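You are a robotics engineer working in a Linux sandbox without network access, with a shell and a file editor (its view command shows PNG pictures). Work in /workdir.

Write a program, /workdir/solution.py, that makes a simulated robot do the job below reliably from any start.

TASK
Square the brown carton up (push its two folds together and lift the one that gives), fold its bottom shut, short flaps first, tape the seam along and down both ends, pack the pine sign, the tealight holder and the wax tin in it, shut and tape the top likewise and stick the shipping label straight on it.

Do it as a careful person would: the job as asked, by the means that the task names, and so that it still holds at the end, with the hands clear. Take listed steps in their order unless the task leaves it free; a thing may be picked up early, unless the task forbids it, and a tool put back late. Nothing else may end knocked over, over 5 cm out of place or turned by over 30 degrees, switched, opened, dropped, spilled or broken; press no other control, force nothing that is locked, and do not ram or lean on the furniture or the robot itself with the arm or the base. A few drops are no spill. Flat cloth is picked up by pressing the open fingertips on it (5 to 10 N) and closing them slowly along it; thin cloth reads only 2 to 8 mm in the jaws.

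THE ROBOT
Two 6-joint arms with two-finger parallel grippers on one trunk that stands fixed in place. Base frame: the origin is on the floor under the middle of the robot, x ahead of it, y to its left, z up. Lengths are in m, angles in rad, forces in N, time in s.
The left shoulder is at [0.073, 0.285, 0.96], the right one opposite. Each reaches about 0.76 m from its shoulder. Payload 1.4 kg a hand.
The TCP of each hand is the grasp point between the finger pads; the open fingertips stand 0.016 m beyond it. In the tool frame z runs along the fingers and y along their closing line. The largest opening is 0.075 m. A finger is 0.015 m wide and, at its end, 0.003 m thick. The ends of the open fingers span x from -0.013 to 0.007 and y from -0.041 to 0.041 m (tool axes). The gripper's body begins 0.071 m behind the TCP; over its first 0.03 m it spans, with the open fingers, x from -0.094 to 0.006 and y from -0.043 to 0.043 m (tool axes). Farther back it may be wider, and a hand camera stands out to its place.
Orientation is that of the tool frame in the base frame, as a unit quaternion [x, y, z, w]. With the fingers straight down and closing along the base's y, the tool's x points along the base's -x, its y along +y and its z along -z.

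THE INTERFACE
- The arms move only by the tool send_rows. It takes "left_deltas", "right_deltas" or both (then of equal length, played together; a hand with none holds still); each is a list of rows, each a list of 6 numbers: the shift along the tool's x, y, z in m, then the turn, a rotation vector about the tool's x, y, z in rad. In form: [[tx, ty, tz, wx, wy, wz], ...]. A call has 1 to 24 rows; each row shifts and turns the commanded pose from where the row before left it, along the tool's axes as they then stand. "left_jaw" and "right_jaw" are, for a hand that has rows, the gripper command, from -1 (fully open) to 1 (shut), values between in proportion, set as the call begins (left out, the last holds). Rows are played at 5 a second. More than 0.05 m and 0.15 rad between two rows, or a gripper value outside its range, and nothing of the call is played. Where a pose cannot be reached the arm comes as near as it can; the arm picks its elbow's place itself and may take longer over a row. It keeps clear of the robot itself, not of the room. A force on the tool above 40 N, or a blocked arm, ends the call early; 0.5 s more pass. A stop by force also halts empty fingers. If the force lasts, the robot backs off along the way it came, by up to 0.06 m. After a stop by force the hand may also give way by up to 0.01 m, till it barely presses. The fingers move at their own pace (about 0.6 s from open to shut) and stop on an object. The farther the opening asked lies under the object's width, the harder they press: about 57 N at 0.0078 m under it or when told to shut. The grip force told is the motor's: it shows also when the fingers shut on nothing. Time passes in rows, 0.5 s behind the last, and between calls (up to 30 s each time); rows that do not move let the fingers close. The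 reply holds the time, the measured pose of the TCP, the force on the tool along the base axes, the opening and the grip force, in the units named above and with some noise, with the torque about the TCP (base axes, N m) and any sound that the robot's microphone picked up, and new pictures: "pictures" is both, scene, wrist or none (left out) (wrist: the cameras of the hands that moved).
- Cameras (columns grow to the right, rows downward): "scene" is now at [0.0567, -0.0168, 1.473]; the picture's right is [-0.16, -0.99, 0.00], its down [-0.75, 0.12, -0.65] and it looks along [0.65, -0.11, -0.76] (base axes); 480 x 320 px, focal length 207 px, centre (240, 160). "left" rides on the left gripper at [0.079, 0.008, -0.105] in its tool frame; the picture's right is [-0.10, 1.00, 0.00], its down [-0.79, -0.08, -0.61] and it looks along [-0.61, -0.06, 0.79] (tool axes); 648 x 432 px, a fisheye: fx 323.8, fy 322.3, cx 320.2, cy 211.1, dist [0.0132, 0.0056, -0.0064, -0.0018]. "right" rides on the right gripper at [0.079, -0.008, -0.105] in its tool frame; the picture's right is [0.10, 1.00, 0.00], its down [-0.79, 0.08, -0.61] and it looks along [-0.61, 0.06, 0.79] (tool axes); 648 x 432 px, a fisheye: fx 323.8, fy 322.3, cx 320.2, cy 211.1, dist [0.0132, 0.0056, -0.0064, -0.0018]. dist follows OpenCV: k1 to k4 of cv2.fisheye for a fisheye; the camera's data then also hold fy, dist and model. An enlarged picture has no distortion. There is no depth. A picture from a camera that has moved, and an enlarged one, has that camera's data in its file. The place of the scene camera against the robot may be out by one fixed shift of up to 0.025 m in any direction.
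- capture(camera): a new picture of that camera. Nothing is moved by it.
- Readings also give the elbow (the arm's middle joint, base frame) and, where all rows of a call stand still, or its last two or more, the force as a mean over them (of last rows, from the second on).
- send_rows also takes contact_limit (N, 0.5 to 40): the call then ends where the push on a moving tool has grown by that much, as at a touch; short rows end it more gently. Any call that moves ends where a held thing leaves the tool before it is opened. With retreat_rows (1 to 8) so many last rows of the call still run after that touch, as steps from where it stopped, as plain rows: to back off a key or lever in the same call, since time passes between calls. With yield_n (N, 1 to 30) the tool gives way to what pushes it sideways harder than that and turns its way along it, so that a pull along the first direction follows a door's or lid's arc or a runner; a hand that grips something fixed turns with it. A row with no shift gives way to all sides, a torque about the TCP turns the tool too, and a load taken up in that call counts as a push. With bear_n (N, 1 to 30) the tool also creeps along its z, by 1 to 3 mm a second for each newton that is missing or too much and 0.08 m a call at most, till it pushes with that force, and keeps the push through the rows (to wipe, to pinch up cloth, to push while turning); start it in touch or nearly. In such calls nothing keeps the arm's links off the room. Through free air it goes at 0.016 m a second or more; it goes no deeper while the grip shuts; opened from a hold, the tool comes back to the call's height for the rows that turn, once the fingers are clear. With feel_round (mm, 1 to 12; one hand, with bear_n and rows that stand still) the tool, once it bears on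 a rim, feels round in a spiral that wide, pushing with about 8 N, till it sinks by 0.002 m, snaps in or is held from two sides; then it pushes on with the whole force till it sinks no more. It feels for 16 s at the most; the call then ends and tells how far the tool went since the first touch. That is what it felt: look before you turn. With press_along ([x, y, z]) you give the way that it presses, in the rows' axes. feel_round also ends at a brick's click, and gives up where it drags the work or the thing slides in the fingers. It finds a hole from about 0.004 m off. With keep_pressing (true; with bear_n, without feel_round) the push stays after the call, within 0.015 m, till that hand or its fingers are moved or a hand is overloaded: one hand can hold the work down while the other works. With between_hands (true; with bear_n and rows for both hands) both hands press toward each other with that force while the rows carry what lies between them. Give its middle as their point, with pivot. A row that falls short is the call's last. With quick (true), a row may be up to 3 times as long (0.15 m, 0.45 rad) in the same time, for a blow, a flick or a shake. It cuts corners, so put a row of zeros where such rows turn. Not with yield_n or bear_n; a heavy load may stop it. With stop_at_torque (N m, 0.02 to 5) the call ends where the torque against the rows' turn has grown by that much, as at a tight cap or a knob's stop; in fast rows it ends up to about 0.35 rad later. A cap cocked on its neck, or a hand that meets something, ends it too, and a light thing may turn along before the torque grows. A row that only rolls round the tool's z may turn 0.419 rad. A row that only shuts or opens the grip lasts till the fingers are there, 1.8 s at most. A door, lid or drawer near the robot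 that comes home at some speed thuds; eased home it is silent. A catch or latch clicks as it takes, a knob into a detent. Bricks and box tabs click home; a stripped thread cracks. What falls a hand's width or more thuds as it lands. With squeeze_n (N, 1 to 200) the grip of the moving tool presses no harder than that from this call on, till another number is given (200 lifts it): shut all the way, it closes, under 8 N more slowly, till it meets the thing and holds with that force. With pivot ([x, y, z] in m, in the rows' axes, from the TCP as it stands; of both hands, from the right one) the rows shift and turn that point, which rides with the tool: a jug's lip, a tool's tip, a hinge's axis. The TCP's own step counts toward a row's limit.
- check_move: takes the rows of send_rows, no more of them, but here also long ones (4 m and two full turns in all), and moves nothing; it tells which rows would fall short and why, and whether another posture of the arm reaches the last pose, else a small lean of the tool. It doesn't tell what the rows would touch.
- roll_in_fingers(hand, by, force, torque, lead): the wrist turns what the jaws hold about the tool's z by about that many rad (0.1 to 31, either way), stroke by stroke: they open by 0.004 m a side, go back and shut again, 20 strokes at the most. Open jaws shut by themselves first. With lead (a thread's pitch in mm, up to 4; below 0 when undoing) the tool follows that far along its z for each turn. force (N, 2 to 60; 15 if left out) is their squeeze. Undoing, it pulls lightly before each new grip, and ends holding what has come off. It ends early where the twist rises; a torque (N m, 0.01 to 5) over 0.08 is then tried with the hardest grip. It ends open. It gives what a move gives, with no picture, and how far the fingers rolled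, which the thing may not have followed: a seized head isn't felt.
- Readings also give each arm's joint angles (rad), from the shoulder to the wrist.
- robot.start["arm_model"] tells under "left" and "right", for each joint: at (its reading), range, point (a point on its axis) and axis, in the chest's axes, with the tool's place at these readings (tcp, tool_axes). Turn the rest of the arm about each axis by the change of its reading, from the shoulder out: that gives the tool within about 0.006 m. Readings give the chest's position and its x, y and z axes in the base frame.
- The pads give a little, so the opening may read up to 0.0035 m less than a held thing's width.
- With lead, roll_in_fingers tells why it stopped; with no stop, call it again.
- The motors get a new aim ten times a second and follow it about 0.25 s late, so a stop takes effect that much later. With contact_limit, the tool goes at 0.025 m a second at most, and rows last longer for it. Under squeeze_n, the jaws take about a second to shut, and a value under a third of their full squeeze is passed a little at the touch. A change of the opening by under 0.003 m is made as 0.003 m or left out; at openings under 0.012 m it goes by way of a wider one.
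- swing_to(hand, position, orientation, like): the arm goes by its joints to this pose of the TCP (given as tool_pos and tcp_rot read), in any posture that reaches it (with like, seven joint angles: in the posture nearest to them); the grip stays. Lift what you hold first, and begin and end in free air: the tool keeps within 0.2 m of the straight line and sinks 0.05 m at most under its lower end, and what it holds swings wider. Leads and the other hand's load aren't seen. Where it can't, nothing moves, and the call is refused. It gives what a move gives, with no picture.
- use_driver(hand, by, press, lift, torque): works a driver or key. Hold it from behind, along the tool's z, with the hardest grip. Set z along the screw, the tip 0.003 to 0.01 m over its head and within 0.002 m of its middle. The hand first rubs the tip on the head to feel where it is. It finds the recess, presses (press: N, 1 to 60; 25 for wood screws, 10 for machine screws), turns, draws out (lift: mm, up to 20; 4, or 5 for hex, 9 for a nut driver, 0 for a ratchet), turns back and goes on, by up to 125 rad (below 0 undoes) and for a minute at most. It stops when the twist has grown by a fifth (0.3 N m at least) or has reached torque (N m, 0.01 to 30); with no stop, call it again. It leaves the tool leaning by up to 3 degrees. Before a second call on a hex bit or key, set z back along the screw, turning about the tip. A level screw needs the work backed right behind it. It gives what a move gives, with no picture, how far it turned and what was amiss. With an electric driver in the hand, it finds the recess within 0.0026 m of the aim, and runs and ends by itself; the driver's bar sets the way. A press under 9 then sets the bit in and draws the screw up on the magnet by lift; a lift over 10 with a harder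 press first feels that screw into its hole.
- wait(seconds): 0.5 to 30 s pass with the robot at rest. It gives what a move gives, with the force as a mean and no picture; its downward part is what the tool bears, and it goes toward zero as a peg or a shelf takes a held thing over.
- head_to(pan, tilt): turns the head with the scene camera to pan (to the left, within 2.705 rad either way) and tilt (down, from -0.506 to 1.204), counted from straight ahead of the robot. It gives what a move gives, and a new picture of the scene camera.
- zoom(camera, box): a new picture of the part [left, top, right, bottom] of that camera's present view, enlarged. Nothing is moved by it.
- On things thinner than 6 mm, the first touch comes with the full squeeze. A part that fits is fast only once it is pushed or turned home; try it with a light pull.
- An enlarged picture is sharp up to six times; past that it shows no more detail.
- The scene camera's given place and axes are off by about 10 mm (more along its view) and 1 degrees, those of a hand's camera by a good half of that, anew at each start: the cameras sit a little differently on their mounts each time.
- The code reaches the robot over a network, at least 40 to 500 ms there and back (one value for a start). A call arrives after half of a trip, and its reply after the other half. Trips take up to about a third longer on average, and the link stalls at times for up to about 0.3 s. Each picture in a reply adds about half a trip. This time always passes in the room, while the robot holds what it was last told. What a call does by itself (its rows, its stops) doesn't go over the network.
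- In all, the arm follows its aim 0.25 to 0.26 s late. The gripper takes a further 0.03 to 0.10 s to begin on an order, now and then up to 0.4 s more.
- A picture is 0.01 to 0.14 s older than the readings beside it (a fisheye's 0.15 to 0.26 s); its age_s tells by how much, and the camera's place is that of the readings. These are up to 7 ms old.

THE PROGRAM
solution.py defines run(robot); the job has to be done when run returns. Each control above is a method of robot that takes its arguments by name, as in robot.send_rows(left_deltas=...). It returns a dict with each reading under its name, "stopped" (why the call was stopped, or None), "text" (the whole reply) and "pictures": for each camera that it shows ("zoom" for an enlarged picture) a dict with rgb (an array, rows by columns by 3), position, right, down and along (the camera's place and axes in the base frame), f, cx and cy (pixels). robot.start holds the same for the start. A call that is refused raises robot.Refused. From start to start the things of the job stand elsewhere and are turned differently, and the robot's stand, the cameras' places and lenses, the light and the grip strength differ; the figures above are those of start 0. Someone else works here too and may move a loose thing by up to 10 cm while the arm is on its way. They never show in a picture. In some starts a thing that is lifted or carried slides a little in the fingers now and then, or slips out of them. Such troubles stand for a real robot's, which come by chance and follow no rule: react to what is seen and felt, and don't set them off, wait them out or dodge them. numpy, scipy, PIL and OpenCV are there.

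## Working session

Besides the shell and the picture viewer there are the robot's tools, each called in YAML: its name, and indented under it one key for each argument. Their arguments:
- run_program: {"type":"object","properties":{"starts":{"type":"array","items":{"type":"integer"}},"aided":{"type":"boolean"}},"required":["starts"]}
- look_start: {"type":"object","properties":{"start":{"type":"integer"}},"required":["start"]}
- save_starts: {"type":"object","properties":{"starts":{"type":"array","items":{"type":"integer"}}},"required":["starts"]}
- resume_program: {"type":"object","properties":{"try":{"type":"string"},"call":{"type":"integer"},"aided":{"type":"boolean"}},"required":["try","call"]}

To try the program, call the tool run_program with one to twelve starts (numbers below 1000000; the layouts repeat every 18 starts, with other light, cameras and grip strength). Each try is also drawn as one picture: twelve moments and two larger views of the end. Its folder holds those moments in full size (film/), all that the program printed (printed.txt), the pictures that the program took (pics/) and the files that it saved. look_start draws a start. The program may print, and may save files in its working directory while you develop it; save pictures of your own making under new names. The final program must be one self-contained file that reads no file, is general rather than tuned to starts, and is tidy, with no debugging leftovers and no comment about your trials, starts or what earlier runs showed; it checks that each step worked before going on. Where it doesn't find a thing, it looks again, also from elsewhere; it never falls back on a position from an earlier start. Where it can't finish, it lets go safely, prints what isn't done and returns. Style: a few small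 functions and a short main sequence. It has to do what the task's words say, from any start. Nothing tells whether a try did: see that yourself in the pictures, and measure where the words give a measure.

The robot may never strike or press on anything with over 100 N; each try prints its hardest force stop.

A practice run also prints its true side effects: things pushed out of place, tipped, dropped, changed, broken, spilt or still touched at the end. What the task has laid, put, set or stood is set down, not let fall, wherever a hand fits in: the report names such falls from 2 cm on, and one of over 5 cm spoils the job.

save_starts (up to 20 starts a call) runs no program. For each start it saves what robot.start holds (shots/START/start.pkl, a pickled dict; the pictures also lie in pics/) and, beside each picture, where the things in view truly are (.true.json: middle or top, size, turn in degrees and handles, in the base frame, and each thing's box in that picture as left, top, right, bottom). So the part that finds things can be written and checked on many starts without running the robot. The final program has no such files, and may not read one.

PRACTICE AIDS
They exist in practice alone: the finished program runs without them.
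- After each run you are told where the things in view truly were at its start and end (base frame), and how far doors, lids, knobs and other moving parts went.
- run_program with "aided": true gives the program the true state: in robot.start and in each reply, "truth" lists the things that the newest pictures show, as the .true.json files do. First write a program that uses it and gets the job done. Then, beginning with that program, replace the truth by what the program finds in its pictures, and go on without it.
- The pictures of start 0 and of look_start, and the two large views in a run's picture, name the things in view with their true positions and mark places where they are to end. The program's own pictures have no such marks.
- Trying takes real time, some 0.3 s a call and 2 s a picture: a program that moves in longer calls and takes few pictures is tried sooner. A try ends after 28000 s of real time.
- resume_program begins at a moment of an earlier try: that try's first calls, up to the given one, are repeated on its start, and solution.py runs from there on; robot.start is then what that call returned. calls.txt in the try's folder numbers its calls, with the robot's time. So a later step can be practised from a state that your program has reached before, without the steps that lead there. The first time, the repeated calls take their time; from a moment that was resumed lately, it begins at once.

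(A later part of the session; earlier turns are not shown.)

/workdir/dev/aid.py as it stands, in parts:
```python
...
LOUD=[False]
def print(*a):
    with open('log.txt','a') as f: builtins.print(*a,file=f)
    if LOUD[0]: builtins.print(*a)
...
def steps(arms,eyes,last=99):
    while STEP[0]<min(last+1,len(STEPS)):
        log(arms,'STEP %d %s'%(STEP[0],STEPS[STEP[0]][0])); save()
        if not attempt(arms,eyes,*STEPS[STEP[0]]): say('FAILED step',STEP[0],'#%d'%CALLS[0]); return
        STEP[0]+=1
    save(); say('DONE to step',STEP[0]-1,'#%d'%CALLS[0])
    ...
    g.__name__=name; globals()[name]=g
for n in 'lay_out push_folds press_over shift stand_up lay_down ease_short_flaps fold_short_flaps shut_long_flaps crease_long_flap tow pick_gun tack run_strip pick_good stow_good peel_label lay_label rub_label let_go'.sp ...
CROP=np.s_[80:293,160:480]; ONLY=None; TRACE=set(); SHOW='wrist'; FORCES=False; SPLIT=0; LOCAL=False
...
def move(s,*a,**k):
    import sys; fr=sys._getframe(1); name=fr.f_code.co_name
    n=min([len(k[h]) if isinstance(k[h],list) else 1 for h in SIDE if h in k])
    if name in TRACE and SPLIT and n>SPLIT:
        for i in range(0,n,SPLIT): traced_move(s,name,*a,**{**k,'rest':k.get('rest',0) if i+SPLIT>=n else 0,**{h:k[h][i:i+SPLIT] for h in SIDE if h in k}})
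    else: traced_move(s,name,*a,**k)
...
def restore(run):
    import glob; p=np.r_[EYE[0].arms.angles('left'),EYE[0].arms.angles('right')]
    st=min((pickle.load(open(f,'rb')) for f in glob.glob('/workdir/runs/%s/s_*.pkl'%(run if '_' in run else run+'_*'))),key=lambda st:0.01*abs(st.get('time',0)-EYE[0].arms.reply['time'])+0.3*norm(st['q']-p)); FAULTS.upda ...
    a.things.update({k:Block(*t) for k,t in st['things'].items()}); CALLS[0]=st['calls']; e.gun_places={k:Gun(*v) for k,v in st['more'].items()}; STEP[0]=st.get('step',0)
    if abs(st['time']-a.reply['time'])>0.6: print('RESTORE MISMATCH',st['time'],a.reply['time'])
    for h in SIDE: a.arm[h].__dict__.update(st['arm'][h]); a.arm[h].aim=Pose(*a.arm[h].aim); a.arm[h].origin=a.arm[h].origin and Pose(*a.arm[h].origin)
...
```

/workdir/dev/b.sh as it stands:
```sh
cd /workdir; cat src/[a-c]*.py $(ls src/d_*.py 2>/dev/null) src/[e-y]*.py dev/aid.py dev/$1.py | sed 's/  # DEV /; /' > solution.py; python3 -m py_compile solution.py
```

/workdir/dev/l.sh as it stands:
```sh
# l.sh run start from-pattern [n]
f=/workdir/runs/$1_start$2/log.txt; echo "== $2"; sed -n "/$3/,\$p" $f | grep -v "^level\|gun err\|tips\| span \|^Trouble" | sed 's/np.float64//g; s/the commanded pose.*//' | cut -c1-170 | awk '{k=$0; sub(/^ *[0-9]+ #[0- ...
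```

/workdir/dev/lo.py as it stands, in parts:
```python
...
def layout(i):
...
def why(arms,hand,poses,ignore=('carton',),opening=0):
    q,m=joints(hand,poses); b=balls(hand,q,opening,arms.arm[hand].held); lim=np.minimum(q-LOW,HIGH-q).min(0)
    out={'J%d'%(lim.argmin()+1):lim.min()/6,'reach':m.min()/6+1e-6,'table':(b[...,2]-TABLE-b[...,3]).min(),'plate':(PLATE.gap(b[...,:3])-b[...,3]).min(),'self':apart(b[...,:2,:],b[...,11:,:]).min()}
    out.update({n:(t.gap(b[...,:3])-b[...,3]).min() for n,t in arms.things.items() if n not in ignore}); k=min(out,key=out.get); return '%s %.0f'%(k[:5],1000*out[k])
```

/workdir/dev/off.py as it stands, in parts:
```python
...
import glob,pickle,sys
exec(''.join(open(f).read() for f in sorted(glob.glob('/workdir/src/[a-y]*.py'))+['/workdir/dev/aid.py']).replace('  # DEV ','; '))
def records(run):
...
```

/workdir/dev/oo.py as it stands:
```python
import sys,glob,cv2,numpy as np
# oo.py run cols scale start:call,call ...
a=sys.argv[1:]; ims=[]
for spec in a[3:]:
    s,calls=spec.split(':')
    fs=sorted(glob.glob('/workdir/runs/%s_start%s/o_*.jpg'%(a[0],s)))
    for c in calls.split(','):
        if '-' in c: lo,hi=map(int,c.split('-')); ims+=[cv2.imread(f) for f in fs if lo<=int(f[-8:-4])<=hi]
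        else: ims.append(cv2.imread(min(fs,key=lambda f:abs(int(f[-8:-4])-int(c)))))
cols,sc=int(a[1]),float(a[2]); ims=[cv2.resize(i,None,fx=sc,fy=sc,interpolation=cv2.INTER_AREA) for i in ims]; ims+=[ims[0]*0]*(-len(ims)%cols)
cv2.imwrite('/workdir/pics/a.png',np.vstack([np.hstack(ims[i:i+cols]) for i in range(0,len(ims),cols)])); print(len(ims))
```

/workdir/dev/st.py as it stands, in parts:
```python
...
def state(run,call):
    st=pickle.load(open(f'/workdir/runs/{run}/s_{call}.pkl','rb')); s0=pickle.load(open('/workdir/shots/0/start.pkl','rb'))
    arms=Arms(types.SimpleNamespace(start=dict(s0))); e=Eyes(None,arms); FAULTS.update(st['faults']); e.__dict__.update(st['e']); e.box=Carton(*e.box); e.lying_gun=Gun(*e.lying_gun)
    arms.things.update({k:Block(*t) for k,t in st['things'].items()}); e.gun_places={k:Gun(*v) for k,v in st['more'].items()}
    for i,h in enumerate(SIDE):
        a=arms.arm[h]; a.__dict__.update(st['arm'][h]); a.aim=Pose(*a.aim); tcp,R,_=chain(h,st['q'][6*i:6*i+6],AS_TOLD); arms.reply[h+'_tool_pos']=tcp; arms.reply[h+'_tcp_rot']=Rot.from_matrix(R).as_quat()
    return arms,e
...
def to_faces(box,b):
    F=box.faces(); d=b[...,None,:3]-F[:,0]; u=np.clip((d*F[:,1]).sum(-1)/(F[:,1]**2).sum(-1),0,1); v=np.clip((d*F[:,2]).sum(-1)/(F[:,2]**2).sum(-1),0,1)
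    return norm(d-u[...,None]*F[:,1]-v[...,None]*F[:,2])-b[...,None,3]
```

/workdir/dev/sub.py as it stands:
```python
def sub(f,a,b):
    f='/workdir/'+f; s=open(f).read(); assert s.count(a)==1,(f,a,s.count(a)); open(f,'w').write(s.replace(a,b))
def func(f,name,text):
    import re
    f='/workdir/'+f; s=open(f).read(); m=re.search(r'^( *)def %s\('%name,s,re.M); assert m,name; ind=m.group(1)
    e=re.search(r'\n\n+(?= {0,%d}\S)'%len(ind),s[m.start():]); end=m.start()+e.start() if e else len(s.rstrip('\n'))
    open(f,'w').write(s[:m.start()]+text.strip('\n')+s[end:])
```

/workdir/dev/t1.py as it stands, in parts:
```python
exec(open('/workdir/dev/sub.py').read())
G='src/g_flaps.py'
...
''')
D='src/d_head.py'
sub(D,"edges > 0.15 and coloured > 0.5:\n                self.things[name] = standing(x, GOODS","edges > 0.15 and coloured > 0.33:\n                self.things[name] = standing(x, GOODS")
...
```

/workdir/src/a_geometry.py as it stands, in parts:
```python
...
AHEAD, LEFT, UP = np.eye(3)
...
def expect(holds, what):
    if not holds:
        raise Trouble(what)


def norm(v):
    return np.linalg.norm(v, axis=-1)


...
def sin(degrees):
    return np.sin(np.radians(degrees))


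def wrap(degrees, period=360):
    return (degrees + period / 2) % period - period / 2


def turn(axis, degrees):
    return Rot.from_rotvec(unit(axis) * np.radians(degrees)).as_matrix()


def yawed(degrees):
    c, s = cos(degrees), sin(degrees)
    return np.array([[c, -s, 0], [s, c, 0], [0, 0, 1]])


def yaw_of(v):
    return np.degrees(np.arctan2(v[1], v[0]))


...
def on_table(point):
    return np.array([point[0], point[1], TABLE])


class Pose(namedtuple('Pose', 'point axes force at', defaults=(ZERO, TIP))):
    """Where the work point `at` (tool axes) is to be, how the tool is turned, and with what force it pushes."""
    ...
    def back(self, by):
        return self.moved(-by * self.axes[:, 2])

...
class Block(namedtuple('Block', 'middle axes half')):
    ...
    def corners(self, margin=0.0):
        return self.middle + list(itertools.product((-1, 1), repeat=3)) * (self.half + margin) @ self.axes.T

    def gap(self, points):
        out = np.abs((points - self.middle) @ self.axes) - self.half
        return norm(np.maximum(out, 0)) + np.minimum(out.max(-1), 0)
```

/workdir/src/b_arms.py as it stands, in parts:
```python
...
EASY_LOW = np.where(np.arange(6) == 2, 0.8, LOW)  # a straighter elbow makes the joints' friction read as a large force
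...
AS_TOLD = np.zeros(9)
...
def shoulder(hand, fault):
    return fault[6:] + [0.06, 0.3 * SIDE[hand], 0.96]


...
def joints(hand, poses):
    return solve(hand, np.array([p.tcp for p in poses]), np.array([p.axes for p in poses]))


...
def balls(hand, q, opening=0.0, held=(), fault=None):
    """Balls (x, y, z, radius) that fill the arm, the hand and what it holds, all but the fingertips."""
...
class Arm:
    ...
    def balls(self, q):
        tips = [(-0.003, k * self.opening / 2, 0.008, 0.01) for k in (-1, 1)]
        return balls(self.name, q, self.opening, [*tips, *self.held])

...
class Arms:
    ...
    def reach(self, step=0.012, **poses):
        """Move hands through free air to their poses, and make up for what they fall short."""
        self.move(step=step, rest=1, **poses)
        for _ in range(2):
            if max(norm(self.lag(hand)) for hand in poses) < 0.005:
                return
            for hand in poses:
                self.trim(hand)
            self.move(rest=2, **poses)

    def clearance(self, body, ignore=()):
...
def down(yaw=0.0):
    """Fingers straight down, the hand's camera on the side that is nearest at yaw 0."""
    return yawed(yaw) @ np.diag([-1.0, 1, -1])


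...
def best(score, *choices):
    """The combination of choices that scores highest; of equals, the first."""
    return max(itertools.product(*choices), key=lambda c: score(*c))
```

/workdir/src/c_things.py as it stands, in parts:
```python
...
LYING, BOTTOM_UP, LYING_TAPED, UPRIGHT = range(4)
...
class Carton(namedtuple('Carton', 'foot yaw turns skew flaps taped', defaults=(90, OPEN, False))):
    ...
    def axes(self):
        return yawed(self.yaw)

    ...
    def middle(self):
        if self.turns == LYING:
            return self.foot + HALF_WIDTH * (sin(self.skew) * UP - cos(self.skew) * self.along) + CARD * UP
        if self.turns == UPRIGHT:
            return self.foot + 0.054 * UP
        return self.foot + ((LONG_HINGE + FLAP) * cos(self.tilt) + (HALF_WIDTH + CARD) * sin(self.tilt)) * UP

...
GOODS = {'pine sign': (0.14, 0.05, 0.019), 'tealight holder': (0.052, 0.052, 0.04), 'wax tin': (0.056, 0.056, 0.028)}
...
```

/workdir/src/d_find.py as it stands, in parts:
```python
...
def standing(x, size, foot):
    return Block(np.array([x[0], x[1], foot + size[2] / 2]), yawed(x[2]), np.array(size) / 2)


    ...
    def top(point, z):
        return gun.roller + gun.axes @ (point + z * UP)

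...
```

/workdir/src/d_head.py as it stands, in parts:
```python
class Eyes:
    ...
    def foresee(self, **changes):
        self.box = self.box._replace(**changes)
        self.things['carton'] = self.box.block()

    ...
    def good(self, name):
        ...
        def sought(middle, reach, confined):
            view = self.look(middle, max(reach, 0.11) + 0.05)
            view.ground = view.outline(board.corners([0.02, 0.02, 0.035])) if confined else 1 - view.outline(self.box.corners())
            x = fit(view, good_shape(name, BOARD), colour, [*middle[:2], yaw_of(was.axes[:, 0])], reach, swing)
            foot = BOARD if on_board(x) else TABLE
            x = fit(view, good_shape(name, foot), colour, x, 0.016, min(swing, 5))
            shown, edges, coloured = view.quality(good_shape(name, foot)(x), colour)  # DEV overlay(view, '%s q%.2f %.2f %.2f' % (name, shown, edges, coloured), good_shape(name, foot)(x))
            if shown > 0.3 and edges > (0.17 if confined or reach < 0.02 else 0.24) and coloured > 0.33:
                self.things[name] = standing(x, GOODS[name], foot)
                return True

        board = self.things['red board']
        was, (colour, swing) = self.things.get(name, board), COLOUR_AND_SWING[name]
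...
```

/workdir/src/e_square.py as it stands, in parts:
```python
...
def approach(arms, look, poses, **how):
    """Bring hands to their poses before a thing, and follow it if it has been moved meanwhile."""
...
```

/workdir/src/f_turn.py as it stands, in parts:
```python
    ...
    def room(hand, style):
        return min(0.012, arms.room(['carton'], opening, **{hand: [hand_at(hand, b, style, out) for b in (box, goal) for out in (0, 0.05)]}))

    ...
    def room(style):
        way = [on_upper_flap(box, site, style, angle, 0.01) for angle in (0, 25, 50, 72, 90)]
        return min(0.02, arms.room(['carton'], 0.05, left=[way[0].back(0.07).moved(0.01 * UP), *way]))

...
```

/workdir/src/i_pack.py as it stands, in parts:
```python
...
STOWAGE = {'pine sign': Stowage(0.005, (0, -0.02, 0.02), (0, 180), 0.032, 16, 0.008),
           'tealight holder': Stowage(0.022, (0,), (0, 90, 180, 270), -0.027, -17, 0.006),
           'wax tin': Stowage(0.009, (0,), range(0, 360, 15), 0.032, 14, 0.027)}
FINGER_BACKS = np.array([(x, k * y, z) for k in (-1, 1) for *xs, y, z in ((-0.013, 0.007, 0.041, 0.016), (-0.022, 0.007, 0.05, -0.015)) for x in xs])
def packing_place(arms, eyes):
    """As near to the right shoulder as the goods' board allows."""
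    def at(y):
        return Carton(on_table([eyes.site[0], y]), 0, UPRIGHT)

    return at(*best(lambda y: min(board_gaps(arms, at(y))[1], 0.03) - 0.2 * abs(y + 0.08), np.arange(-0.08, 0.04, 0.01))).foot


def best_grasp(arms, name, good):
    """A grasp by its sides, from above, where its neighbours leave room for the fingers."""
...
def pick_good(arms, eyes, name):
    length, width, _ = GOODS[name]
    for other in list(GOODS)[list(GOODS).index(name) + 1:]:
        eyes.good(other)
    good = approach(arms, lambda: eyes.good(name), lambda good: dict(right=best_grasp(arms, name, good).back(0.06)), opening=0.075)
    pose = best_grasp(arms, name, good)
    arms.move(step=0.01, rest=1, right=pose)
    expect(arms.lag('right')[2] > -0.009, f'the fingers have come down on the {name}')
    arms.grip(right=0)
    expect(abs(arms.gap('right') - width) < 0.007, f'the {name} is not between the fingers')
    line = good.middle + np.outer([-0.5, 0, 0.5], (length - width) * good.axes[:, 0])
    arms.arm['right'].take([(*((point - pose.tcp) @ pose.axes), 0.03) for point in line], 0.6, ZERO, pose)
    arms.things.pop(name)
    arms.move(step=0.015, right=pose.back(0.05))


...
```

View /workdir/pics/a.png

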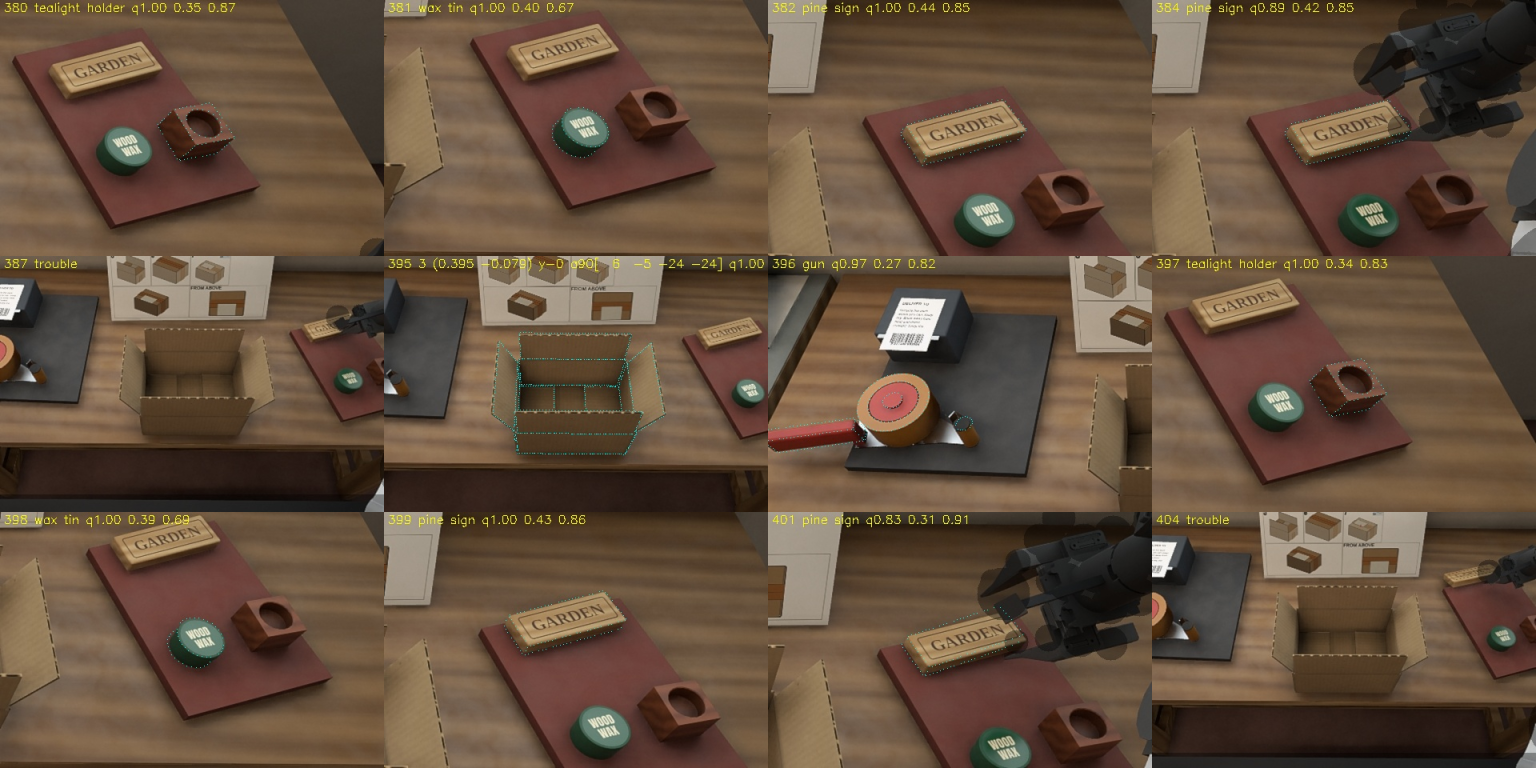

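```bash
cd /workdir && cat dev/lo.py; cat > /tmp/a.py <<'E'
exec(open('/workdir/dev/lo.py').read())
for i in range(18):
    arms,eyes=layout(i); out='%2d'%i
    for n in GOODS:
        g=arms.things[n]; p=best_grasp(arms,n,g); z=g.axes.T@p.axes[:,2]; y=p.axes[:,1]
        rad=g.middle[:2]-[0.06,-0.3]
        out+=' | %s (%.2f %.2f) r%.3f rel%4.0f lean y%3.0f x%3.0f J3 %.1f'%(n[:4],*g.middle[:2],norm(rad),wrap(yaw_of(g.axes[:,0])-yaw_of(rad),180),np.degrees(np.arcsin(y[2])),np.degrees(np.arcsin(p.axes[2,0])),joints('right',[p])[0][0,2])
    print(out)
E
python3 /tmp/a.py
```

```text
exec(open('/workdir/dev/off.py').read())
import json,types
def layout(i):
    st=pickle.load(open(f'/workdir/shots/{i}/start.pkl','rb')); arms=Arms(types.SimpleNamespace(start=st)); e=Eyes(None,arms)
    try:
        d=pickle.load(open(f'/workdir/dev/lay{i}.pkl','rb'))
    except FileNotFoundError:
        th={}
        for c in ('scene','left','right'):
            for t in json.load(open(f'/workdir/shots/{i}/pics/000_{c}.true.json'))['things']: th.setdefault(t['name'],t)
        v=View(st['pictures']['scene'],np.zeros(6),None,e.hidden()); t=th['brown carton inside']; yaw=t['yaw']+90; c=on_table(np.array(t['top'])+0.045*yawed(yaw)[:,0]); box=Carton(c,yaw,0,2)
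        T=arms.things
        def seen(name,size,col,near,swing,add):
            if name in th: return {'centre':th[name]['centre'],'yaw':th[name]['yaw']}
            x=fit(v,slab(size,TABLE),col,[*v.peak(col,BOARD,0.22,near,(0.28,0.32))[:2],0],0.08,swing); print('(seen',name,x.round(2),')'); return {'centre':x,'yaw':x[2]-add}
        b=seen('black work board',BLACK_BOARD,'black',(0.5,0.38),30,90); r=seen('red work board',RED_BOARD,'maroon',(0.45,-0.4),90,0)
        T['black board']=board=standing([*b['centre'][:2],b['yaw']+90],BLACK_BOARD,TABLE); T['red board']=standing([*r['centre'][:2],r['yaw']],RED_BOARD,TABLE)
        T['feeder']=Block(board.middle + board.axes @ [0.083, 0.072, 0.045], board.axes, np.array([0.069, 0.06, 0.0375]))
        T['leaflet']=leaflet(fit(v, leaflet_shape, 'grey', [box.middle[0] + 0.2, box.middle[1], 0], 0.13, 5))
        stand=gun_stand(arms); T['gun']=stand.block()
        d=dict(things={k:tuple(t) for k,t in T.items()},edge=table_edge(v,box.middle),box=tuple(box),stand=tuple(stand),th=th); pickle.dump(d,open(f'/workdir/dev/lay{i}.pkl','wb'))
    arms.things.update({k:Block(*t) for k,t in d['things'].items()}); e.table_edge=d['edge']; e.box=Carton(*d['box']); e.site=choose_site(arms,e.box); e.stand=Gun(*d['stand']); e.th=d['th']
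    r=arms.things['red board']
    for n,(u,v) in {'pine sign':(0,0),'tealight holder':(0,0),'wax tin':(0,0)}.items():
        if n in e.th: arms.things[n]=true_block(e.th[n])
    return arms,e
def why(arms,hand,poses,ignore=('carton',),opening=0):
    q,m=joints(hand,poses); b=balls(hand,q,opening,arms.arm[hand].held); lim=np.minimum(q-LOW,HIGH-q).min(0)
    out={'J%d'%(lim.argmin()+1):lim.min()/6,'reach':m.min()/6+1e-6,'table':(b[...,2]-TABLE-b[...,3]).min(),'plate':(PLATE.gap(b[...,:3])-b[...,3]).min(),'self':apart(b[...,:2,:],b[...,11:,:]).min()}
    out.update({n:(t.gap(b[...,:3])-b[...,3]).min() for n,t in arms.things.items() if n not in ignore}); k=min(out,key=out.get); return '%s %.0f'%(k[:5],1000*out[k])
 0 | pine (0.58 -0.49) r0.554 rel -74 lean y -7 x  0 J3 0.8 | teal (0.46 -0.53) r0.457 rel -71 lean y  0 x  0 J3 1.2 | wax  (0.47 -0.43) r0.427 rel -79 lean y  0 x  0 J3 1.5
 1 | pine (0.59 -0.48) r0.560 rel  56 lean y-21 x  0 J3 0.8 | teal (0.48 -0.41) r0.435 rel  46 lean y  0 x  0 J3 1.3 | wax  (0.56 -0.35) r0.505 rel  41 lean y  0 x  0 J3 1.0
 2 | pine (0.39 -0.50) r0.384 rel -55 lean y  0 x  0 J3 1.7 | teal (0.51 -0.45) r0.470 rel -74 lean y  0 x  0 J3 1.3 | wax  (0.51 -0.54) r0.512 rel -60 lean y  0 x  0 J3 0.9
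 3 | pine (0.53 -0.34) r0.470 rel -64 lean y  0 x  0 J3 1.1 | teal (0.43 -0.42) r0.393 rel -56 lean y  0 x  0 J3 1.6 | wax  (0.40 -0.33) r0.340 rel -65 lean y  0 x  0 J3 1.9
 4 | pine (0.52 -0.49) r0.495 rel -10 lean y  0 x -7 J3 0.9 | teal (0.49 -0.62) r0.535 rel  -3 lean y -7 x  0 J3 0.8 | wax  (0.41 -0.56) r0.436 rel   2 lean y  0 x  0 J3 1.2
 5 | pine (0.38 -0.39) r0.329 rel -81 lean y  0 x  0 J3 2.1 | teal (0.50 -0.35) r0.446 rel  85 lean y  0 x  0 J3 1.4 | wax  (0.49 -0.45) r0.454 rel -79 lean y  0 x  0 J3 1.4
 6 | pine (0.51 -0.52) r0.505 rel  38 lean y -7 x  0 J3 0.7 | teal (0.44 -0.41) r0.399 rel  23 lean y  0 x  0 J3 1.6 | wax  (0.54 -0.40) r0.488 rel  21 lean y  0 x  0 J3 1.2
 7 | pine (0.49 -0.57) r0.510 rel  26 lean y  0 x -7 J3 0.7 | teal (0.46 -0.44) r0.425 rel   8 lean y  0 x  0 J3 1.5 | wax  (0.56 -0.45) r0.521 rel  10 lean y  0 x  0 J3 0.9
 8 | pine (0.45 -0.31) r0.388 rel  34 lean y  0 x  0 J3 1.6 | teal (0.55 -0.39) r0.500 rel  36 lean y  7 x  0 J3 0.9 | wax  (0.47 -0.44) r0.430 rel  49 lean y  0 x  0 J3 1.3
 9 | pine (0.41 -0.35) r0.354 rel  25 lean y  0 x  0 J3 1.8 | teal (0.49 -0.46) r0.458 rel  30 lean y  0 x  0 J3 1.0 | wax  (0.39 -0.48) r0.381 rel  43 lean y  0 x  0 J3 1.6
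10 | pine (0.33 -0.37) r0.274 rel -42 lean y  0 x  0 J3 2.2 | teal (0.40 -0.27) r0.344 rel -69 lean y  0 x  0 J3 2.0 | wax  (0.45 -0.35) r0.395 rel -52 lean y  0 x  0 J3 1.8
11 | pine (0.49 -0.34) r0.429 rel -88 lean y  0 x  0 J3 1.5 | teal (0.36 -0.38) r0.312 rel -85 lean y  0 x  0 J3 2.1 | wax  (0.37 -0.28) r0.313 rel  81 lean y  0 x  0 J3 2.2
12 | pine (0.43 -0.47) r0.413 rel -71 lean y  0 x  0 J3 1.7 | teal (0.56 -0.44) r0.519 rel -86 lean y -7 x  0 J3 1.1 | wax  (0.55 -0.54) r0.543 rel -72 lean y -7 x  0 J3 0.9
13 | pine (0.57 -0.47) r0.537 rel -55 lean y 14 x  0 J3 0.8 | teal (0.47 -0.55) r0.477 rel -48 lean y  0 x  0 J3 0.9 | wax  (0.44 -0.45) r0.412 rel -53 lean y  0 x  0 J3 1.5
14 | pine (0.27 -0.42) r0.240 rel  87 lean y  0 x  0 J3 2.5 | teal (0.39 -0.45) r0.366 rel  75 lean y  0 x  0 J3 1.8 | wax  (0.34 -0.53) r0.360 rel -85 lean y  0 x  0 J3 1.9
15 | pine (0.35 -0.43) r0.315 rel  27 lean y  0 x  0 J3 2.0 | teal (0.40 -0.55) r0.419 rel  33 lean y  0 x  0 J3 1.3 | wax  (0.30 -0.55) r0.345 rel  47 lean y  0 x  0 J3 1.8
16 | pine (0.40 -0.38) r0.350 rel -67 lean y  0 x  0 J3 2.0 | teal (0.51 -0.32) r0.452 rel -85 lean y  0 x  0 J3 1.4 | wax  (0.53 -0.41) r0.479 rel -69 lean y  0 x  0 J3 1.3
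17 | pine (0.49 -0.45) r0.457 rel -72 lean y  0 x  0 J3 1.2 | teal (0.37 -0.49) r0.364 rel -66 lean y  0 x  0 J3 1.8 | wax  (0.38 -0.39) r0.329 rel -77 lean y  0 x  0 J3 2.0
```

```bash
cd /workdir && python3 - <<'E'
exec(open('/workdir/dev/sub.py').read())
func('src/i_pack.py','best_grasp','''def grasp_room(arms, pose):
    q = joints('right', [pose])[0][0]
    return min(0.01, (q - EASY_LOW)[2] / 20 + 0.01, arms.room([*GOODS, 'red board'], 0.075, right=[pose, pose.back(0.06)]))


def best_grasp(arms, name, good):
    """A grasp by its sides, from above, where its neighbours leave room for the fingers."""
    def grasp(off, spin, ahead, aside):
        axes = good.axes @ yawed(spin) @ turn(LEFT, -ahead) @ turn(AHEAD, aside) @ down()
        return Pose(good.middle + good.axes @ [off, 0, plan.grip + 0.015 * sin(abs(aside)) - good.half[2]], axes)

    def merit(off, spin, ahead, aside):
        pose = grasp(off, spin, ahead, aside)
        beside = min(0.012, to_neighbours(arms, name, pose.tcp + FINGER_BACKS @ pose.axes.T))
        return grasp_room(arms, pose) + beside / 2 - 0.1 * abs(off) - 0.0002 * abs(ahead) - 0.0001 * abs(aside)

    plan = STOWAGE[name]
    return grasp(*best(merit, plan.offs, plan.spins, (0, -7, 7), (0, -7, 7)))


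def draw_near(arms, eyes, name):
    """Drag a thing that an upright hand cannot reach to a better place, with the fingertips on its top."""
    def fingers(good, height, force=0.0):
        axes = yawed(yaw_of(good.middle - root)) @ turn(LEFT, -np.interp(norm((good.middle - root)[:2]), [0.45, 0.62], [10, 42])) @ down()
        return Pose(good.middle + (good.half[2] + height) * UP, axes, -force * UP)

    def moved(x, y):
        return good._replace(middle=good.middle + [x, y, 0])

    def merit(*by):
        to = moved(*by)
        outline = np.vstack([to.corners(), to.middle + np.outer([-1, 0, 1], to.half[0] * to.axes[:, 0]) / 2])
        clear = min(0.025, to_neighbours(arms, name, outline), arms.things['carton'].gap(to.middle) - 0.06)
        return clear - max(0.48, norm((to.middle - root)[:2])) - 3 * max(0, board.gap(on_table(to.middle)) + 0.02) - 0.2 * norm(by)

    root, board = shoulder('right', AS_TOLD), arms.things['red board']
    good = approach(arms, lambda: eyes.good(name), lambda good: dict(right=fingers(good, 0.04)), opening=0)
    goal = moved(*best(merit, *2 * [np.arange(-0.08, 0.081, 0.01)]))
    arms.move(step=0.008, rest=1, right=[fingers(good, 0), fingers(good, -0.006, 4)])
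    arms.move(step=0.008, rest=1, right=fingers(goal, -0.006, 4))
    arms.move(step=0.012, right=[fingers(goal, 0), fingers(goal, 0.05)])
    arms.things[name] = goal
''')
sub('src/i_pack.py','''def grasp_room(''','''def to_neighbours(arms, name, points):
    return min([1] + [arms.things[other].gap(points).min() for other in GOODS if other in arms.things and other != name])


def grasp_room(''')
sub('src/i_pack.py','''    good = approach(arms, lambda: eyes.good(name), lambda good: dict(right=best_grasp(arms, name, good).back(0.06)), opening=0.075)
    pose = best_grasp(arms, name, good)
''','''    for _ in range(2):
        if grasp_room(arms, best_grasp(arms, name, eyes.good(name))) < 0.003:
            draw_near(arms, eyes, name)
    good = approach(arms, lambda: eyes.good(name), lambda good: dict(right=best_grasp(arms, name, good).back(0.06)), opening=0.075)
    pose = best_grasp(arms, name, good)
    expect(grasp_room(arms, pose) > -0.004, f'the {name} is out of reach')
''')
sub('src/d_head.py','''                self.things[name] = standing(x, GOODS[name], foot)
                return True
''','''                self.things[name] = standing(x, GOODS[name], foot)
                return True
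            return was is not board and norm(x[:2] - was.middle[:2]) < 0.008 and edges > 0.06 and coloured > 0.33
''')
sub('dev/aid.py','pick_good stow_good','pick_good draw_near stow_good')
E
cat > /tmp/a.py <<'E'
exec(open('/workdir/dev/lo.py').read())
import time
for i in range(18):
    arms,eyes=layout(i); out='%2d'%i; eyes.foresee(foot=packing_place(arms,eyes),yaw=0,turns=UPRIGHT,skew=90,flaps=(0,0,-25,-25))
    for n in GOODS:
        t=time.time(); g=arms.things[n]; p=best_grasp(arms,n,g); z=g.axes.T@p.axes[:,2]; y=p.axes[:,1]
        rad=g.middle[:2]-[0.06,-0.3]
        out+=' | %s r%.3f rel%4.0f lean y%3.0f x%3.0f J3 %.1f room %.0f %s'%(n[:4],norm(rad),wrap(yaw_of(g.axes[:,0])-yaw_of(rad),180),np.degrees(np.arcsin(y[2])),np.degrees(np.arcsin(p.axes[2,0])),joints('right',[p])[0][0,2],1000*grasp_room(arms,p),why(arms,'right',[p,p.back(0.06)],[*GOODS,'red board'],0.075))
        arms.things.pop(n)
    print(out,'%.1f'%(time.time()-t))
E
python3 /tmp/a.py
```

```text
 0 | pine r0.554 rel -74 lean y -7 x  0 J3 0.8 room 9 reach 26 | teal r0.457 rel -71 lean y  0 x  0 J3 1.2 room 10 J4 58 | wax  r0.427 rel -79 lean y  0 x  0 J3 1.5 room 10 table 51 0.2
 1 | pine r0.560 rel  56 lean y  0 x  7 J3 0.8 room 3 J6 3 | teal r0.435 rel  46 lean y  0 x  0 J3 1.3 room 10 J4 63 | wax  r0.505 rel  41 lean y  0 x  0 J3 1.0 room 10 leafl 36 0.2
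 2 | pine r0.384 rel -55 lean y  0 x  0 J3 1.7 room 10 table 47 | teal r0.470 rel -74 lean y  0 x  0 J3 1.3 room 10 J6 49 | wax  r0.512 rel -60 lean y  0 x  0 J3 0.9 room 10 reach 31 0.2
 3 | pine r0.470 rel -64 lean y  0 x  0 J3 1.1 room 10 carto 32 | teal r0.393 rel -56 lean y  0 x  0 J3 1.6 room 10 table 64 | wax  r0.340 rel -65 lean y  0 x  0 J3 1.9 room 10 carto 17 0.2
 4 | pine r0.495 rel -10 lean y  0 x -7 J3 0.9 room 10 reach 40 | teal r0.535 rel  -3 lean y -7 x  0 J3 0.8 room 10 reach 31 | wax  r0.436 rel   2 lean y  0 x  0 J3 1.2 room 10 table 51 0.2
 5 | pine r0.329 rel -81 lean y  0 x  0 J3 2.1 room 10 table 47 | teal r0.446 rel  85 lean y  0 x  0 J3 1.4 room 10 carto 43 | wax  r0.454 rel -79 lean y  0 x  0 J3 1.4 room 10 table 51 0.2
 6 | pine r0.505 rel  38 lean y  0 x -7 J3 0.8 room 10 reach 26 | teal r0.399 rel  23 lean y  0 x  0 J3 1.6 room 10 table 64 | wax  r0.488 rel  21 lean y  0 x  0 J3 1.2 room 10 J6 26 0.2
 7 | pine r0.510 rel  26 lean y -7 x -7 J3 0.9 room 10 reach 43 | teal r0.425 rel   8 lean y  0 x  0 J3 1.5 room 10 table 64 | wax  r0.521 rel  10 lean y  0 x  0 J3 0.9 room 10 reach 22 0.2
 8 | pine r0.388 rel  34 lean y  7 x -7 J3 1.6 room 10 carto 11 | teal r0.500 rel  36 lean y  7 x  0 J3 0.9 room 10 reach 35 | wax  r0.430 rel  49 lean y  0 x  0 J3 1.3 room 10 table 51 0.2
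 9 | pine r0.354 rel  25 lean y  0 x  0 J3 1.8 room 10 carto 41 | teal r0.458 rel  30 lean y  0 x  0 J3 1.0 room 10 reach 41 | wax  r0.381 rel  43 lean y  0 x  0 J3 1.6 room 10 table 51 0.2
10 | pine r0.274 rel -42 lean y  0 x  0 J3 2.2 room 10 table 47 | teal r0.344 rel -69 lean y -7 x  0 J3 2.2 room 10 carto 11 | wax  r0.395 rel -52 lean y  0 x  0 J3 1.8 room 10 J6 34 0.2
11 | pine r0.429 rel -88 lean y  0 x  0 J3 1.5 room 10 carto 29 | teal r0.312 rel -85 lean y  0 x  0 J3 2.1 room 10 carto 52 | wax  r0.313 rel  81 lean y  7 x  7 J3 1.9 room 10 carto 12 0.2
12 | pine r0.413 rel -71 lean y  0 x  0 J3 1.7 room 10 J6 43 | teal r0.519 rel -86 lean y -7 x  0 J3 1.1 room 10 table 60 | wax  r0.543 rel -72 lean y -7 x  0 J3 0.9 room 10 J6 40 0.2
13 | pine r0.537 rel -55 lean y  7 x -7 J3 0.9 room 10 reach 44 | teal r0.477 rel -48 lean y  0 x  0 J3 0.9 room 10 reach 22 | wax  r0.412 rel -53 lean y  0 x  0 J3 1.5 room 10 table 51 0.2
14 | pine r0.240 rel  87 lean y  0 x  0 J3 2.5 room 10 table 47 | teal r0.366 rel  75 lean y  0 x  0 J3 1.8 room 10 table 64 | wax  r0.360 rel -85 lean y  0 x  0 J3 1.9 room 10 table 51 0.2
15 | pine r0.315 rel  27 lean y  0 x  0 J3 2.0 room 10 table 47 | teal r0.419 rel  33 lean y  0 x  0 J3 1.3 room 10 table 64 | wax  r0.345 rel  47 lean y  0 x  0 J3 1.8 room 10 table 51 0.2
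16 | pine r0.350 rel -67 lean y  0 x  0 J3 2.0 room 10 J6 35 | teal r0.452 rel -85 lean y  0 x  0 J3 1.4 room 10 carto 34 | wax  r0.479 rel -69 lean y  0 x  0 J3 1.3 room 10 J6 34 0.2
17 | pine r0.457 rel -72 lean y  0 x  0 J3 1.2 room 10 table 47 | teal r0.364 rel -66 lean y  0 x  0 J3 1.8 room 10 table 64 | wax  r0.329 rel -77 lean y  0 x  0 J3 2.0 room 10 table 51 0.2
```

```bash
cd /workdir && cat > dev/m3.py <<'E'
TRIES=3; TRACE={'draw_near','pick_good'}; SHOW='zoom'; FORCES=False; SPLIT=0; LOCAL=False; LOUD=[0]
def main(arms,eyes):
    restore('168')
    steps(arms,eyes)
E
sh dev/b.sh m3
```

```text
(no output)
```

resume_program:
  try: "168_start13"
  call: 396
  aided: true

```text
start 13: the program ran to its end; ended at 1231 s after 264 calls; force stops 0; side effects: none; picture: runs/170_start13/film.png
truly, at the start (base frame, m): pine sign middle [0.571, -0.465, 0.764], turned -73.0 degrees; brown carton inside top [0.408, 0.0, 0.818], turned -80.0 degrees; tealight holder middle [0.469, -0.545, 0.775], turned -79.0 degrees; wax tin middle [0.443, -0.451, 0.769], turned -75.0 degrees; shipping label middle [0.629, 0.382, 0.83], turned -92.0 degrees; brown carton left bottom flap middle [0.363, 0.023, 0.748], turned to 0.0 degrees (shut 90.0, open 0.0); brown carton front bottom flap middle [0.365, -0.008, 0.742], turned to 0.0 degrees (shut 90.0, open 0.0); brown carton left wall middle [0.447, 0.037, 0.748], turned to 2.0 degrees (shut 90.0, open 0.0); brown carton back bottom flap middle [0.391, -0.155, 0.751], turned to 0.0 degrees (shut 90.0, open 0.0); brown carton back wall middle [0.478, -0.14, 0.751], turned to 178.0 degrees (shut 90.0, open 0.0); brown carton left top flap middle [0.531, 0.052, 0.748], turned to 0.0 degrees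 (shut 90.0, open 0.0); brown carton front top flap middle [0.54, 0.023, 0.742], turned to 0.0 degrees (shut 90.0, open 0.0); brown carton back top flap middle [0.566, -0.125, 0.751], turned to 0.0 degrees (shut 90.0, open 0.0); red tape gun middle [0.553, 0.245, 0.784], turned -2.0 degrees
truly, at the end (base frame, m): brown carton middle [0.453, -0.015, 0.792], turned -107.0 degrees; shipping label middle [0.349, 0.01, 0.845], turned 162.0 degrees; red work board middle [0.504, -0.484, 0.747], turned -75.0 degrees; black work board middle [0.563, 0.313, 0.747], turned -92.0 degrees
truly, parts that move: brown carton left bottom flap turns from 90 (shut) to 0 (open) degrees: 0 at the start, -44.7 to 172 on the way, 89.7 at the end; brown carton front bottom flap turns from 90 (shut) to 0 (open) degrees: 0 at the start, -1.6 to 90.7 on the way, 90 at the end; brown carton left wall turns from 90 (shut) to 0 (open) degrees: 2 at the start, 2 to 135 on the way, 90.6 at the end; brown carton back bottom flap turns from 90 (shut) to 0 (open) degrees: 0 at the start, -6.1 to 90.6 on the way, 90 at the end; brown carton back wall turns from 90 (shut) to 0 (open) degrees: 178 at the start, 45 to 178 on the way, 89.4 at the end; brown carton left top flap turns from 90 (shut) to 0 (open) degrees: 0 at the start, -69.5 to 172 on the way, 92.9 at the end; brown carton front top flap turns from 90 (shut) to 0 (open) degrees: 0 at the start, -7.5 to 91.1 on the way, 90.5 at the end; brown carton back top flap turns from 90 (shut) to 0 (open) degrees: 0 at the start, 0 to 90.9 on the way, 90.2 at the end
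DONE to step 16 #659
```

```bash
cd /workdir && sh dev/l.sh 170 13 "STEP 9" 30; python3 dev/oo.py 170 4 0.8 13:396-425
```

```text
== 13
 746 #396 STEP 9 packing the pine sign
 746 #396 > pick_good
 758 #406  .pick_ R(2 -1 -1) T 3 (0.397 -0.081) y0 a91[  6  -1 -24 -26]
 762 #409  .pick_ R(6 1 16) T 3 (0.397 -0.081) y0 a91[  6  -1 -24 -26]
 762 #409 > stow_good
 762 #410 BOX 3 (0.395 -0.079) y-0 a90[  6  -5 -24 -24]
 774 #415 set (-2 2 -12)
 788 #419 STEP 10 packing the tealight holder
 788 #419 > pick_good
 794 #427  .pick_ R(4 -2 -3)
 797 #430  .pick_ R(6 -5 13)
 797 #430 > stow_good
     #437 the right forearm leant on something, up to 7 N
 813 #437 set (-16 -9 -11)
     #438 the right forearm leant on something, up to 7 N
     #439 the right forearm leant on something, up to 7 N
 827 #441 STEP 11 packing the wax tin
 827 #441 > pick_good
 835 #450  .pick_ R(0 2 1) T 3 (0.398 -0.081) y0 a91[  1  -1 -24 -26]
 838 #453  .pick_ R(4 -2 13) T 3 (0.398 -0.081) y0 a91[  1  -1 -24 -26]
 838 #453 > stow_good
 853 #460 set (-12 1 -22)
 867 #464 STEP 12 folding the short top flaps
 867 #465 BOX 3 (0.400 -0.080) y-0 a90[  6  -5 -24 -24] ?
 892 #478 BOX 3 (0.406 -0.077) y-1 a90[  5 -12  94  95] TRUE 3 (0.407 -0.080) y-1 a91[ 1 -1 93 94]
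 892 #478 STEP 13 shutting and taping the top
 892 #479 BOX 3 (0.406 -0.077) y-1 a90[  4 -12  93  95] TRUE 3 (0.407 -0.080) y-1 a91[ 1 -1 93 94]
 892 #479 > shut_long_flaps
 892 #480 BOX 3 (0.406 -0.077) y-1 a90[  4 -12  93  94] TRUE 3 (0.407 -0.080) y-1 a91[ 1 -1 93 94]
 892 #480 > tow
16
```

View /workdir/pics/a.png

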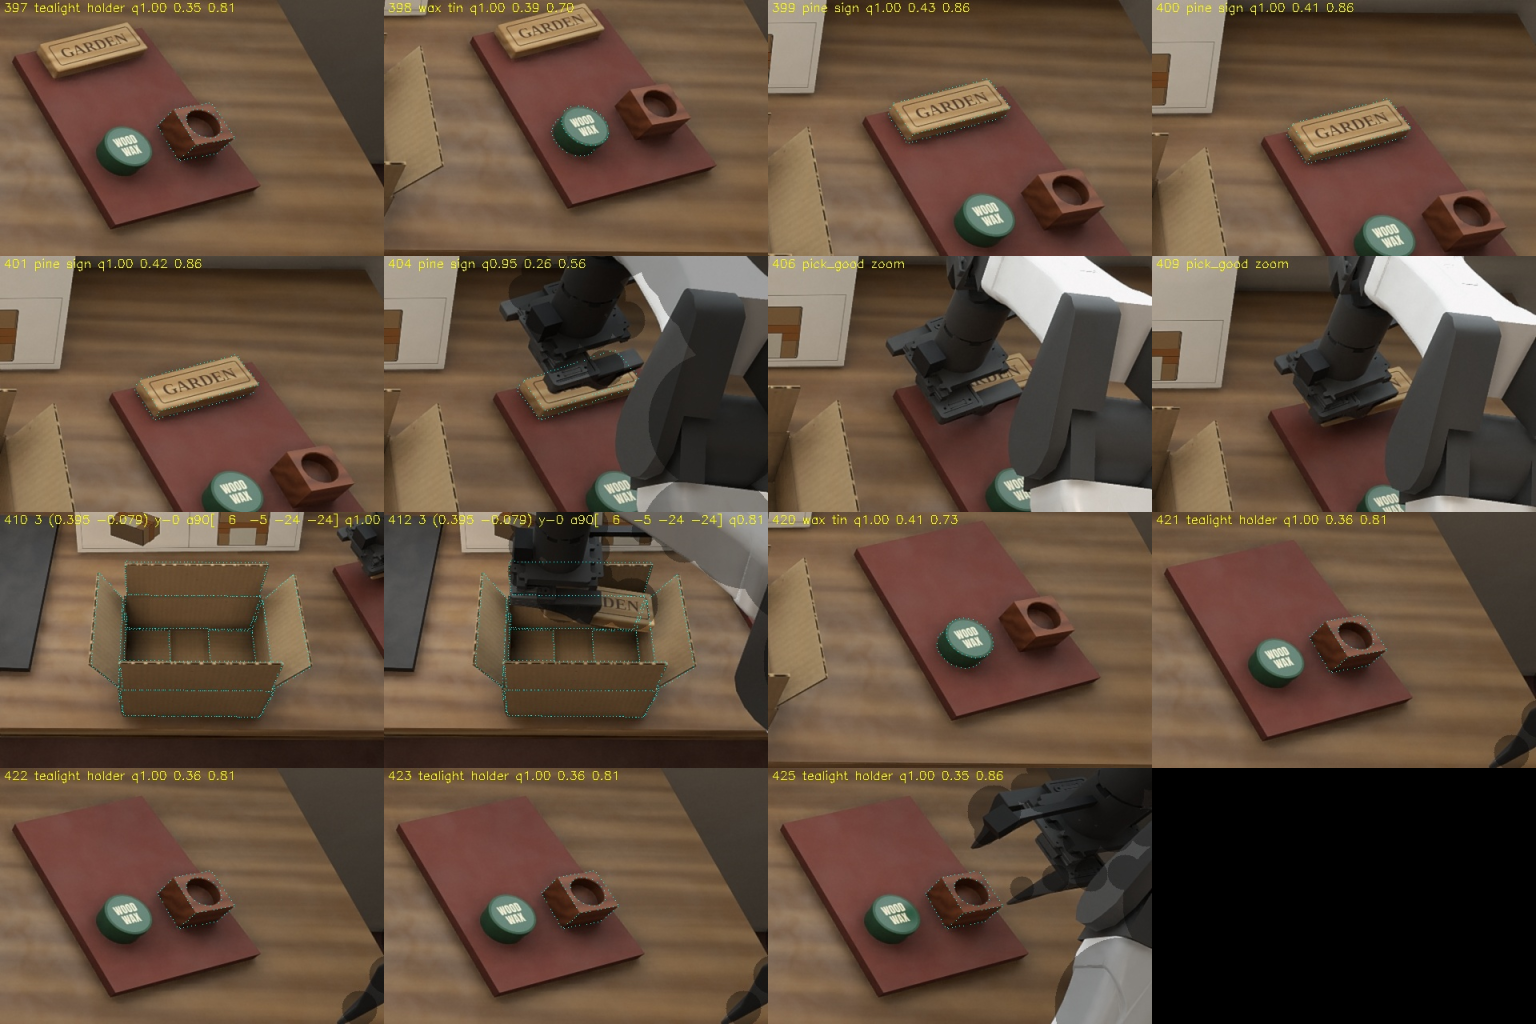

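```bash
cd /workdir && grep -H "leant\|struck\|knock" runs/16[2-9]*/log.txt runs/170*/log.txt | sed 's/runs.//; s/.log.txt: *//' | cut -c1-120; grep -H " set (" runs/16[28]*/log.txt | sed 's/runs.//; s/.log.txt: *[0-9]*//' | awk '{a[$1]=a[$1] " " $4 " " $5 " " $6} END {for (k in a) print k, a[k]}'; cat > /tmp/a.py <<'E'
exec(open('/workdir/dev/st.py').read())
arms,eyes=state('170_start13',430); box=eyes.box
for name,plan in STOWAGE.items():
    lowest = plan.level + plan.grip + 0.026 * sin(abs(plan.tilt))
    axes = box.axes @ turn(LEFT, -plan.tilt) @ down(90)
    p=Pose(box.foot + plan.across * box.across + lowest * UP, axes)
    q,m=joints('right',[p]); b=balls('right',q[0],0.052); d=to_faces(box._replace(flaps=(1,-1,-25,-25)),b)
    print(name,q.round(2),m.round(2),why(arms,'right',[p],['carton',*GOODS],0.052))
    for k in np.argsort(d.min(-1))[:6]: print('   ball',k,((b[k,:3]-box.foot)*1000).round(),b[k,3],'face',d[k].argmin(),round(1000*d[k].min()))
    print('   wrist',((b[9:11,:3]-box.foot)*1000).round())
E
python3 /tmp/a.py
```

```text
162_start10#407 the right forearm leant on something, up to 9 N
162_start10#408 the right forearm leant on something, up to 8 N
162_start10#409 the right forearm leant on something, up to 8 N
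162_start15#407 the right forearm leant on something, up to 7 N
162_start15#408 the right forearm leant on something, up to 8 N
162_start15#409 the right forearm leant on something, up to 8 N
162_start2#387 the right forearm leant on something, up to 6 N
162_start2#388 the right forearm leant on something, up to 6 N
162_start2#389 the right forearm leant on something, up to 6 N
162_start8#397 the right forearm leant on something, up to 6 N
162_start8#398 the right forearm leant on something, up to 6 N
162_start8#399 the right forearm leant on something, up to 6 N
168_start12#406 the right forearm leant on something, up to 5 N
168_start12#407 the right forearm leant on something, up to 6 N
168_start12#408 the right forearm leant on something, up to 6 N
168_start2#413 the right forearm leant on something, up to 4 N
168_start2#414 the right forearm leant on something, up to 5 N
168_start2#415 the right forearm leant on something, up to 6 N
168_start5#405 the right forearm leant on something, up to 7 N
168_start5#406 the right forearm leant on something, up to 9 N
168_start5#407 the right forearm leant on something, up to 8 N
170_start13#437 the right forearm leant on something, up to 7 N
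170_start13#438 the right forearm leant on something, up to 7 N
170_start13#439 the right forearm leant on something, up to 7 N
162_start10  (-1 -1 -5) (-11 -13 -10) (-8 1 -16)
162_start2  (-1 1 -6) (-12 -9 -12) (-12 -1 -16)
168_start11  (-2 0 -4)
168_start12  (-1 0 -4) (-11 -7 -11) (-13 -1 -20)
162_start15  (-1 -1 -6) (-18 -10 -11) (-14 1 -20)
168_start2  (0 0 -6) (-12 -7 -12) (-11 -1 -18)
162_start8  (-1 0 -6) (-13 -10 -12) (-11 -1 -17)
168_start5  (0 -1 -2) (-14 -8 -10) (-13 -2 -20)
pine sign [[ 0.7   0.72  1.78  0.4  -0.19 -0.84]] [1.14] table -12
   ball 24 [ 67.  41. 117.] 0.014 face 5 -2
   ball 25 [60. 29. 93.] 0.014 face 3 4
   ball 26 [54. 15. 66.] 0.011 face 3 13
   ball 20 [ -4. -88. 143.] 0.022 face 11 14
   ball 27 [-49.  41.  84.] 0.014 face 0 15
   ball 13 [-29.  77. 108.] 0.016 face 8 16
   wrist [[-30.  31. 268.]
 [-23.  37. 224.]]
tealight holder [[ 0.63  0.92  1.34  1.1   0.16 -0.9 ]] [0.44] table 4
   ball 27 [-60.  41. 133.] 0.014 face 2 4
   ball 24 [55. 41. 98.] 0.014 face 3 9
   ball 28 [-54.  29. 109.] 0.014 face 2 10
   ball 29 [-48.  15.  82.] 0.011 face 0 19
   ball 20 [ 10. -88. 158.] 0.022 face 11 20
   ball 11 [ 36.  77. 122.] 0.016 face 8 21
   wrist [[ 41.  51. 282.]
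 [ 32.  45. 239.]]
wax tin [[ 0.69  0.69  1.73  0.52 -0.17 -0.84]] [1.02] table 10
   ball 24 [ 70.  41. 138.] 0.014 face 5 -5
   ball 25 [ 63.  29. 114.] 0.014 face 5 2
   ball 26 [56. 15. 87.] 0.011 face 3 11
   ball 27 [-46.  41. 109.] 0.014 face 2 17
   ball 11 [ 42.  77. 149.] 0.016 face 5 21
   ball 14 [ 42.  41. 149.] 0.016 face 5 21
   wrist [[-23.  32. 292.]
 [-16.  38. 248.]]
```

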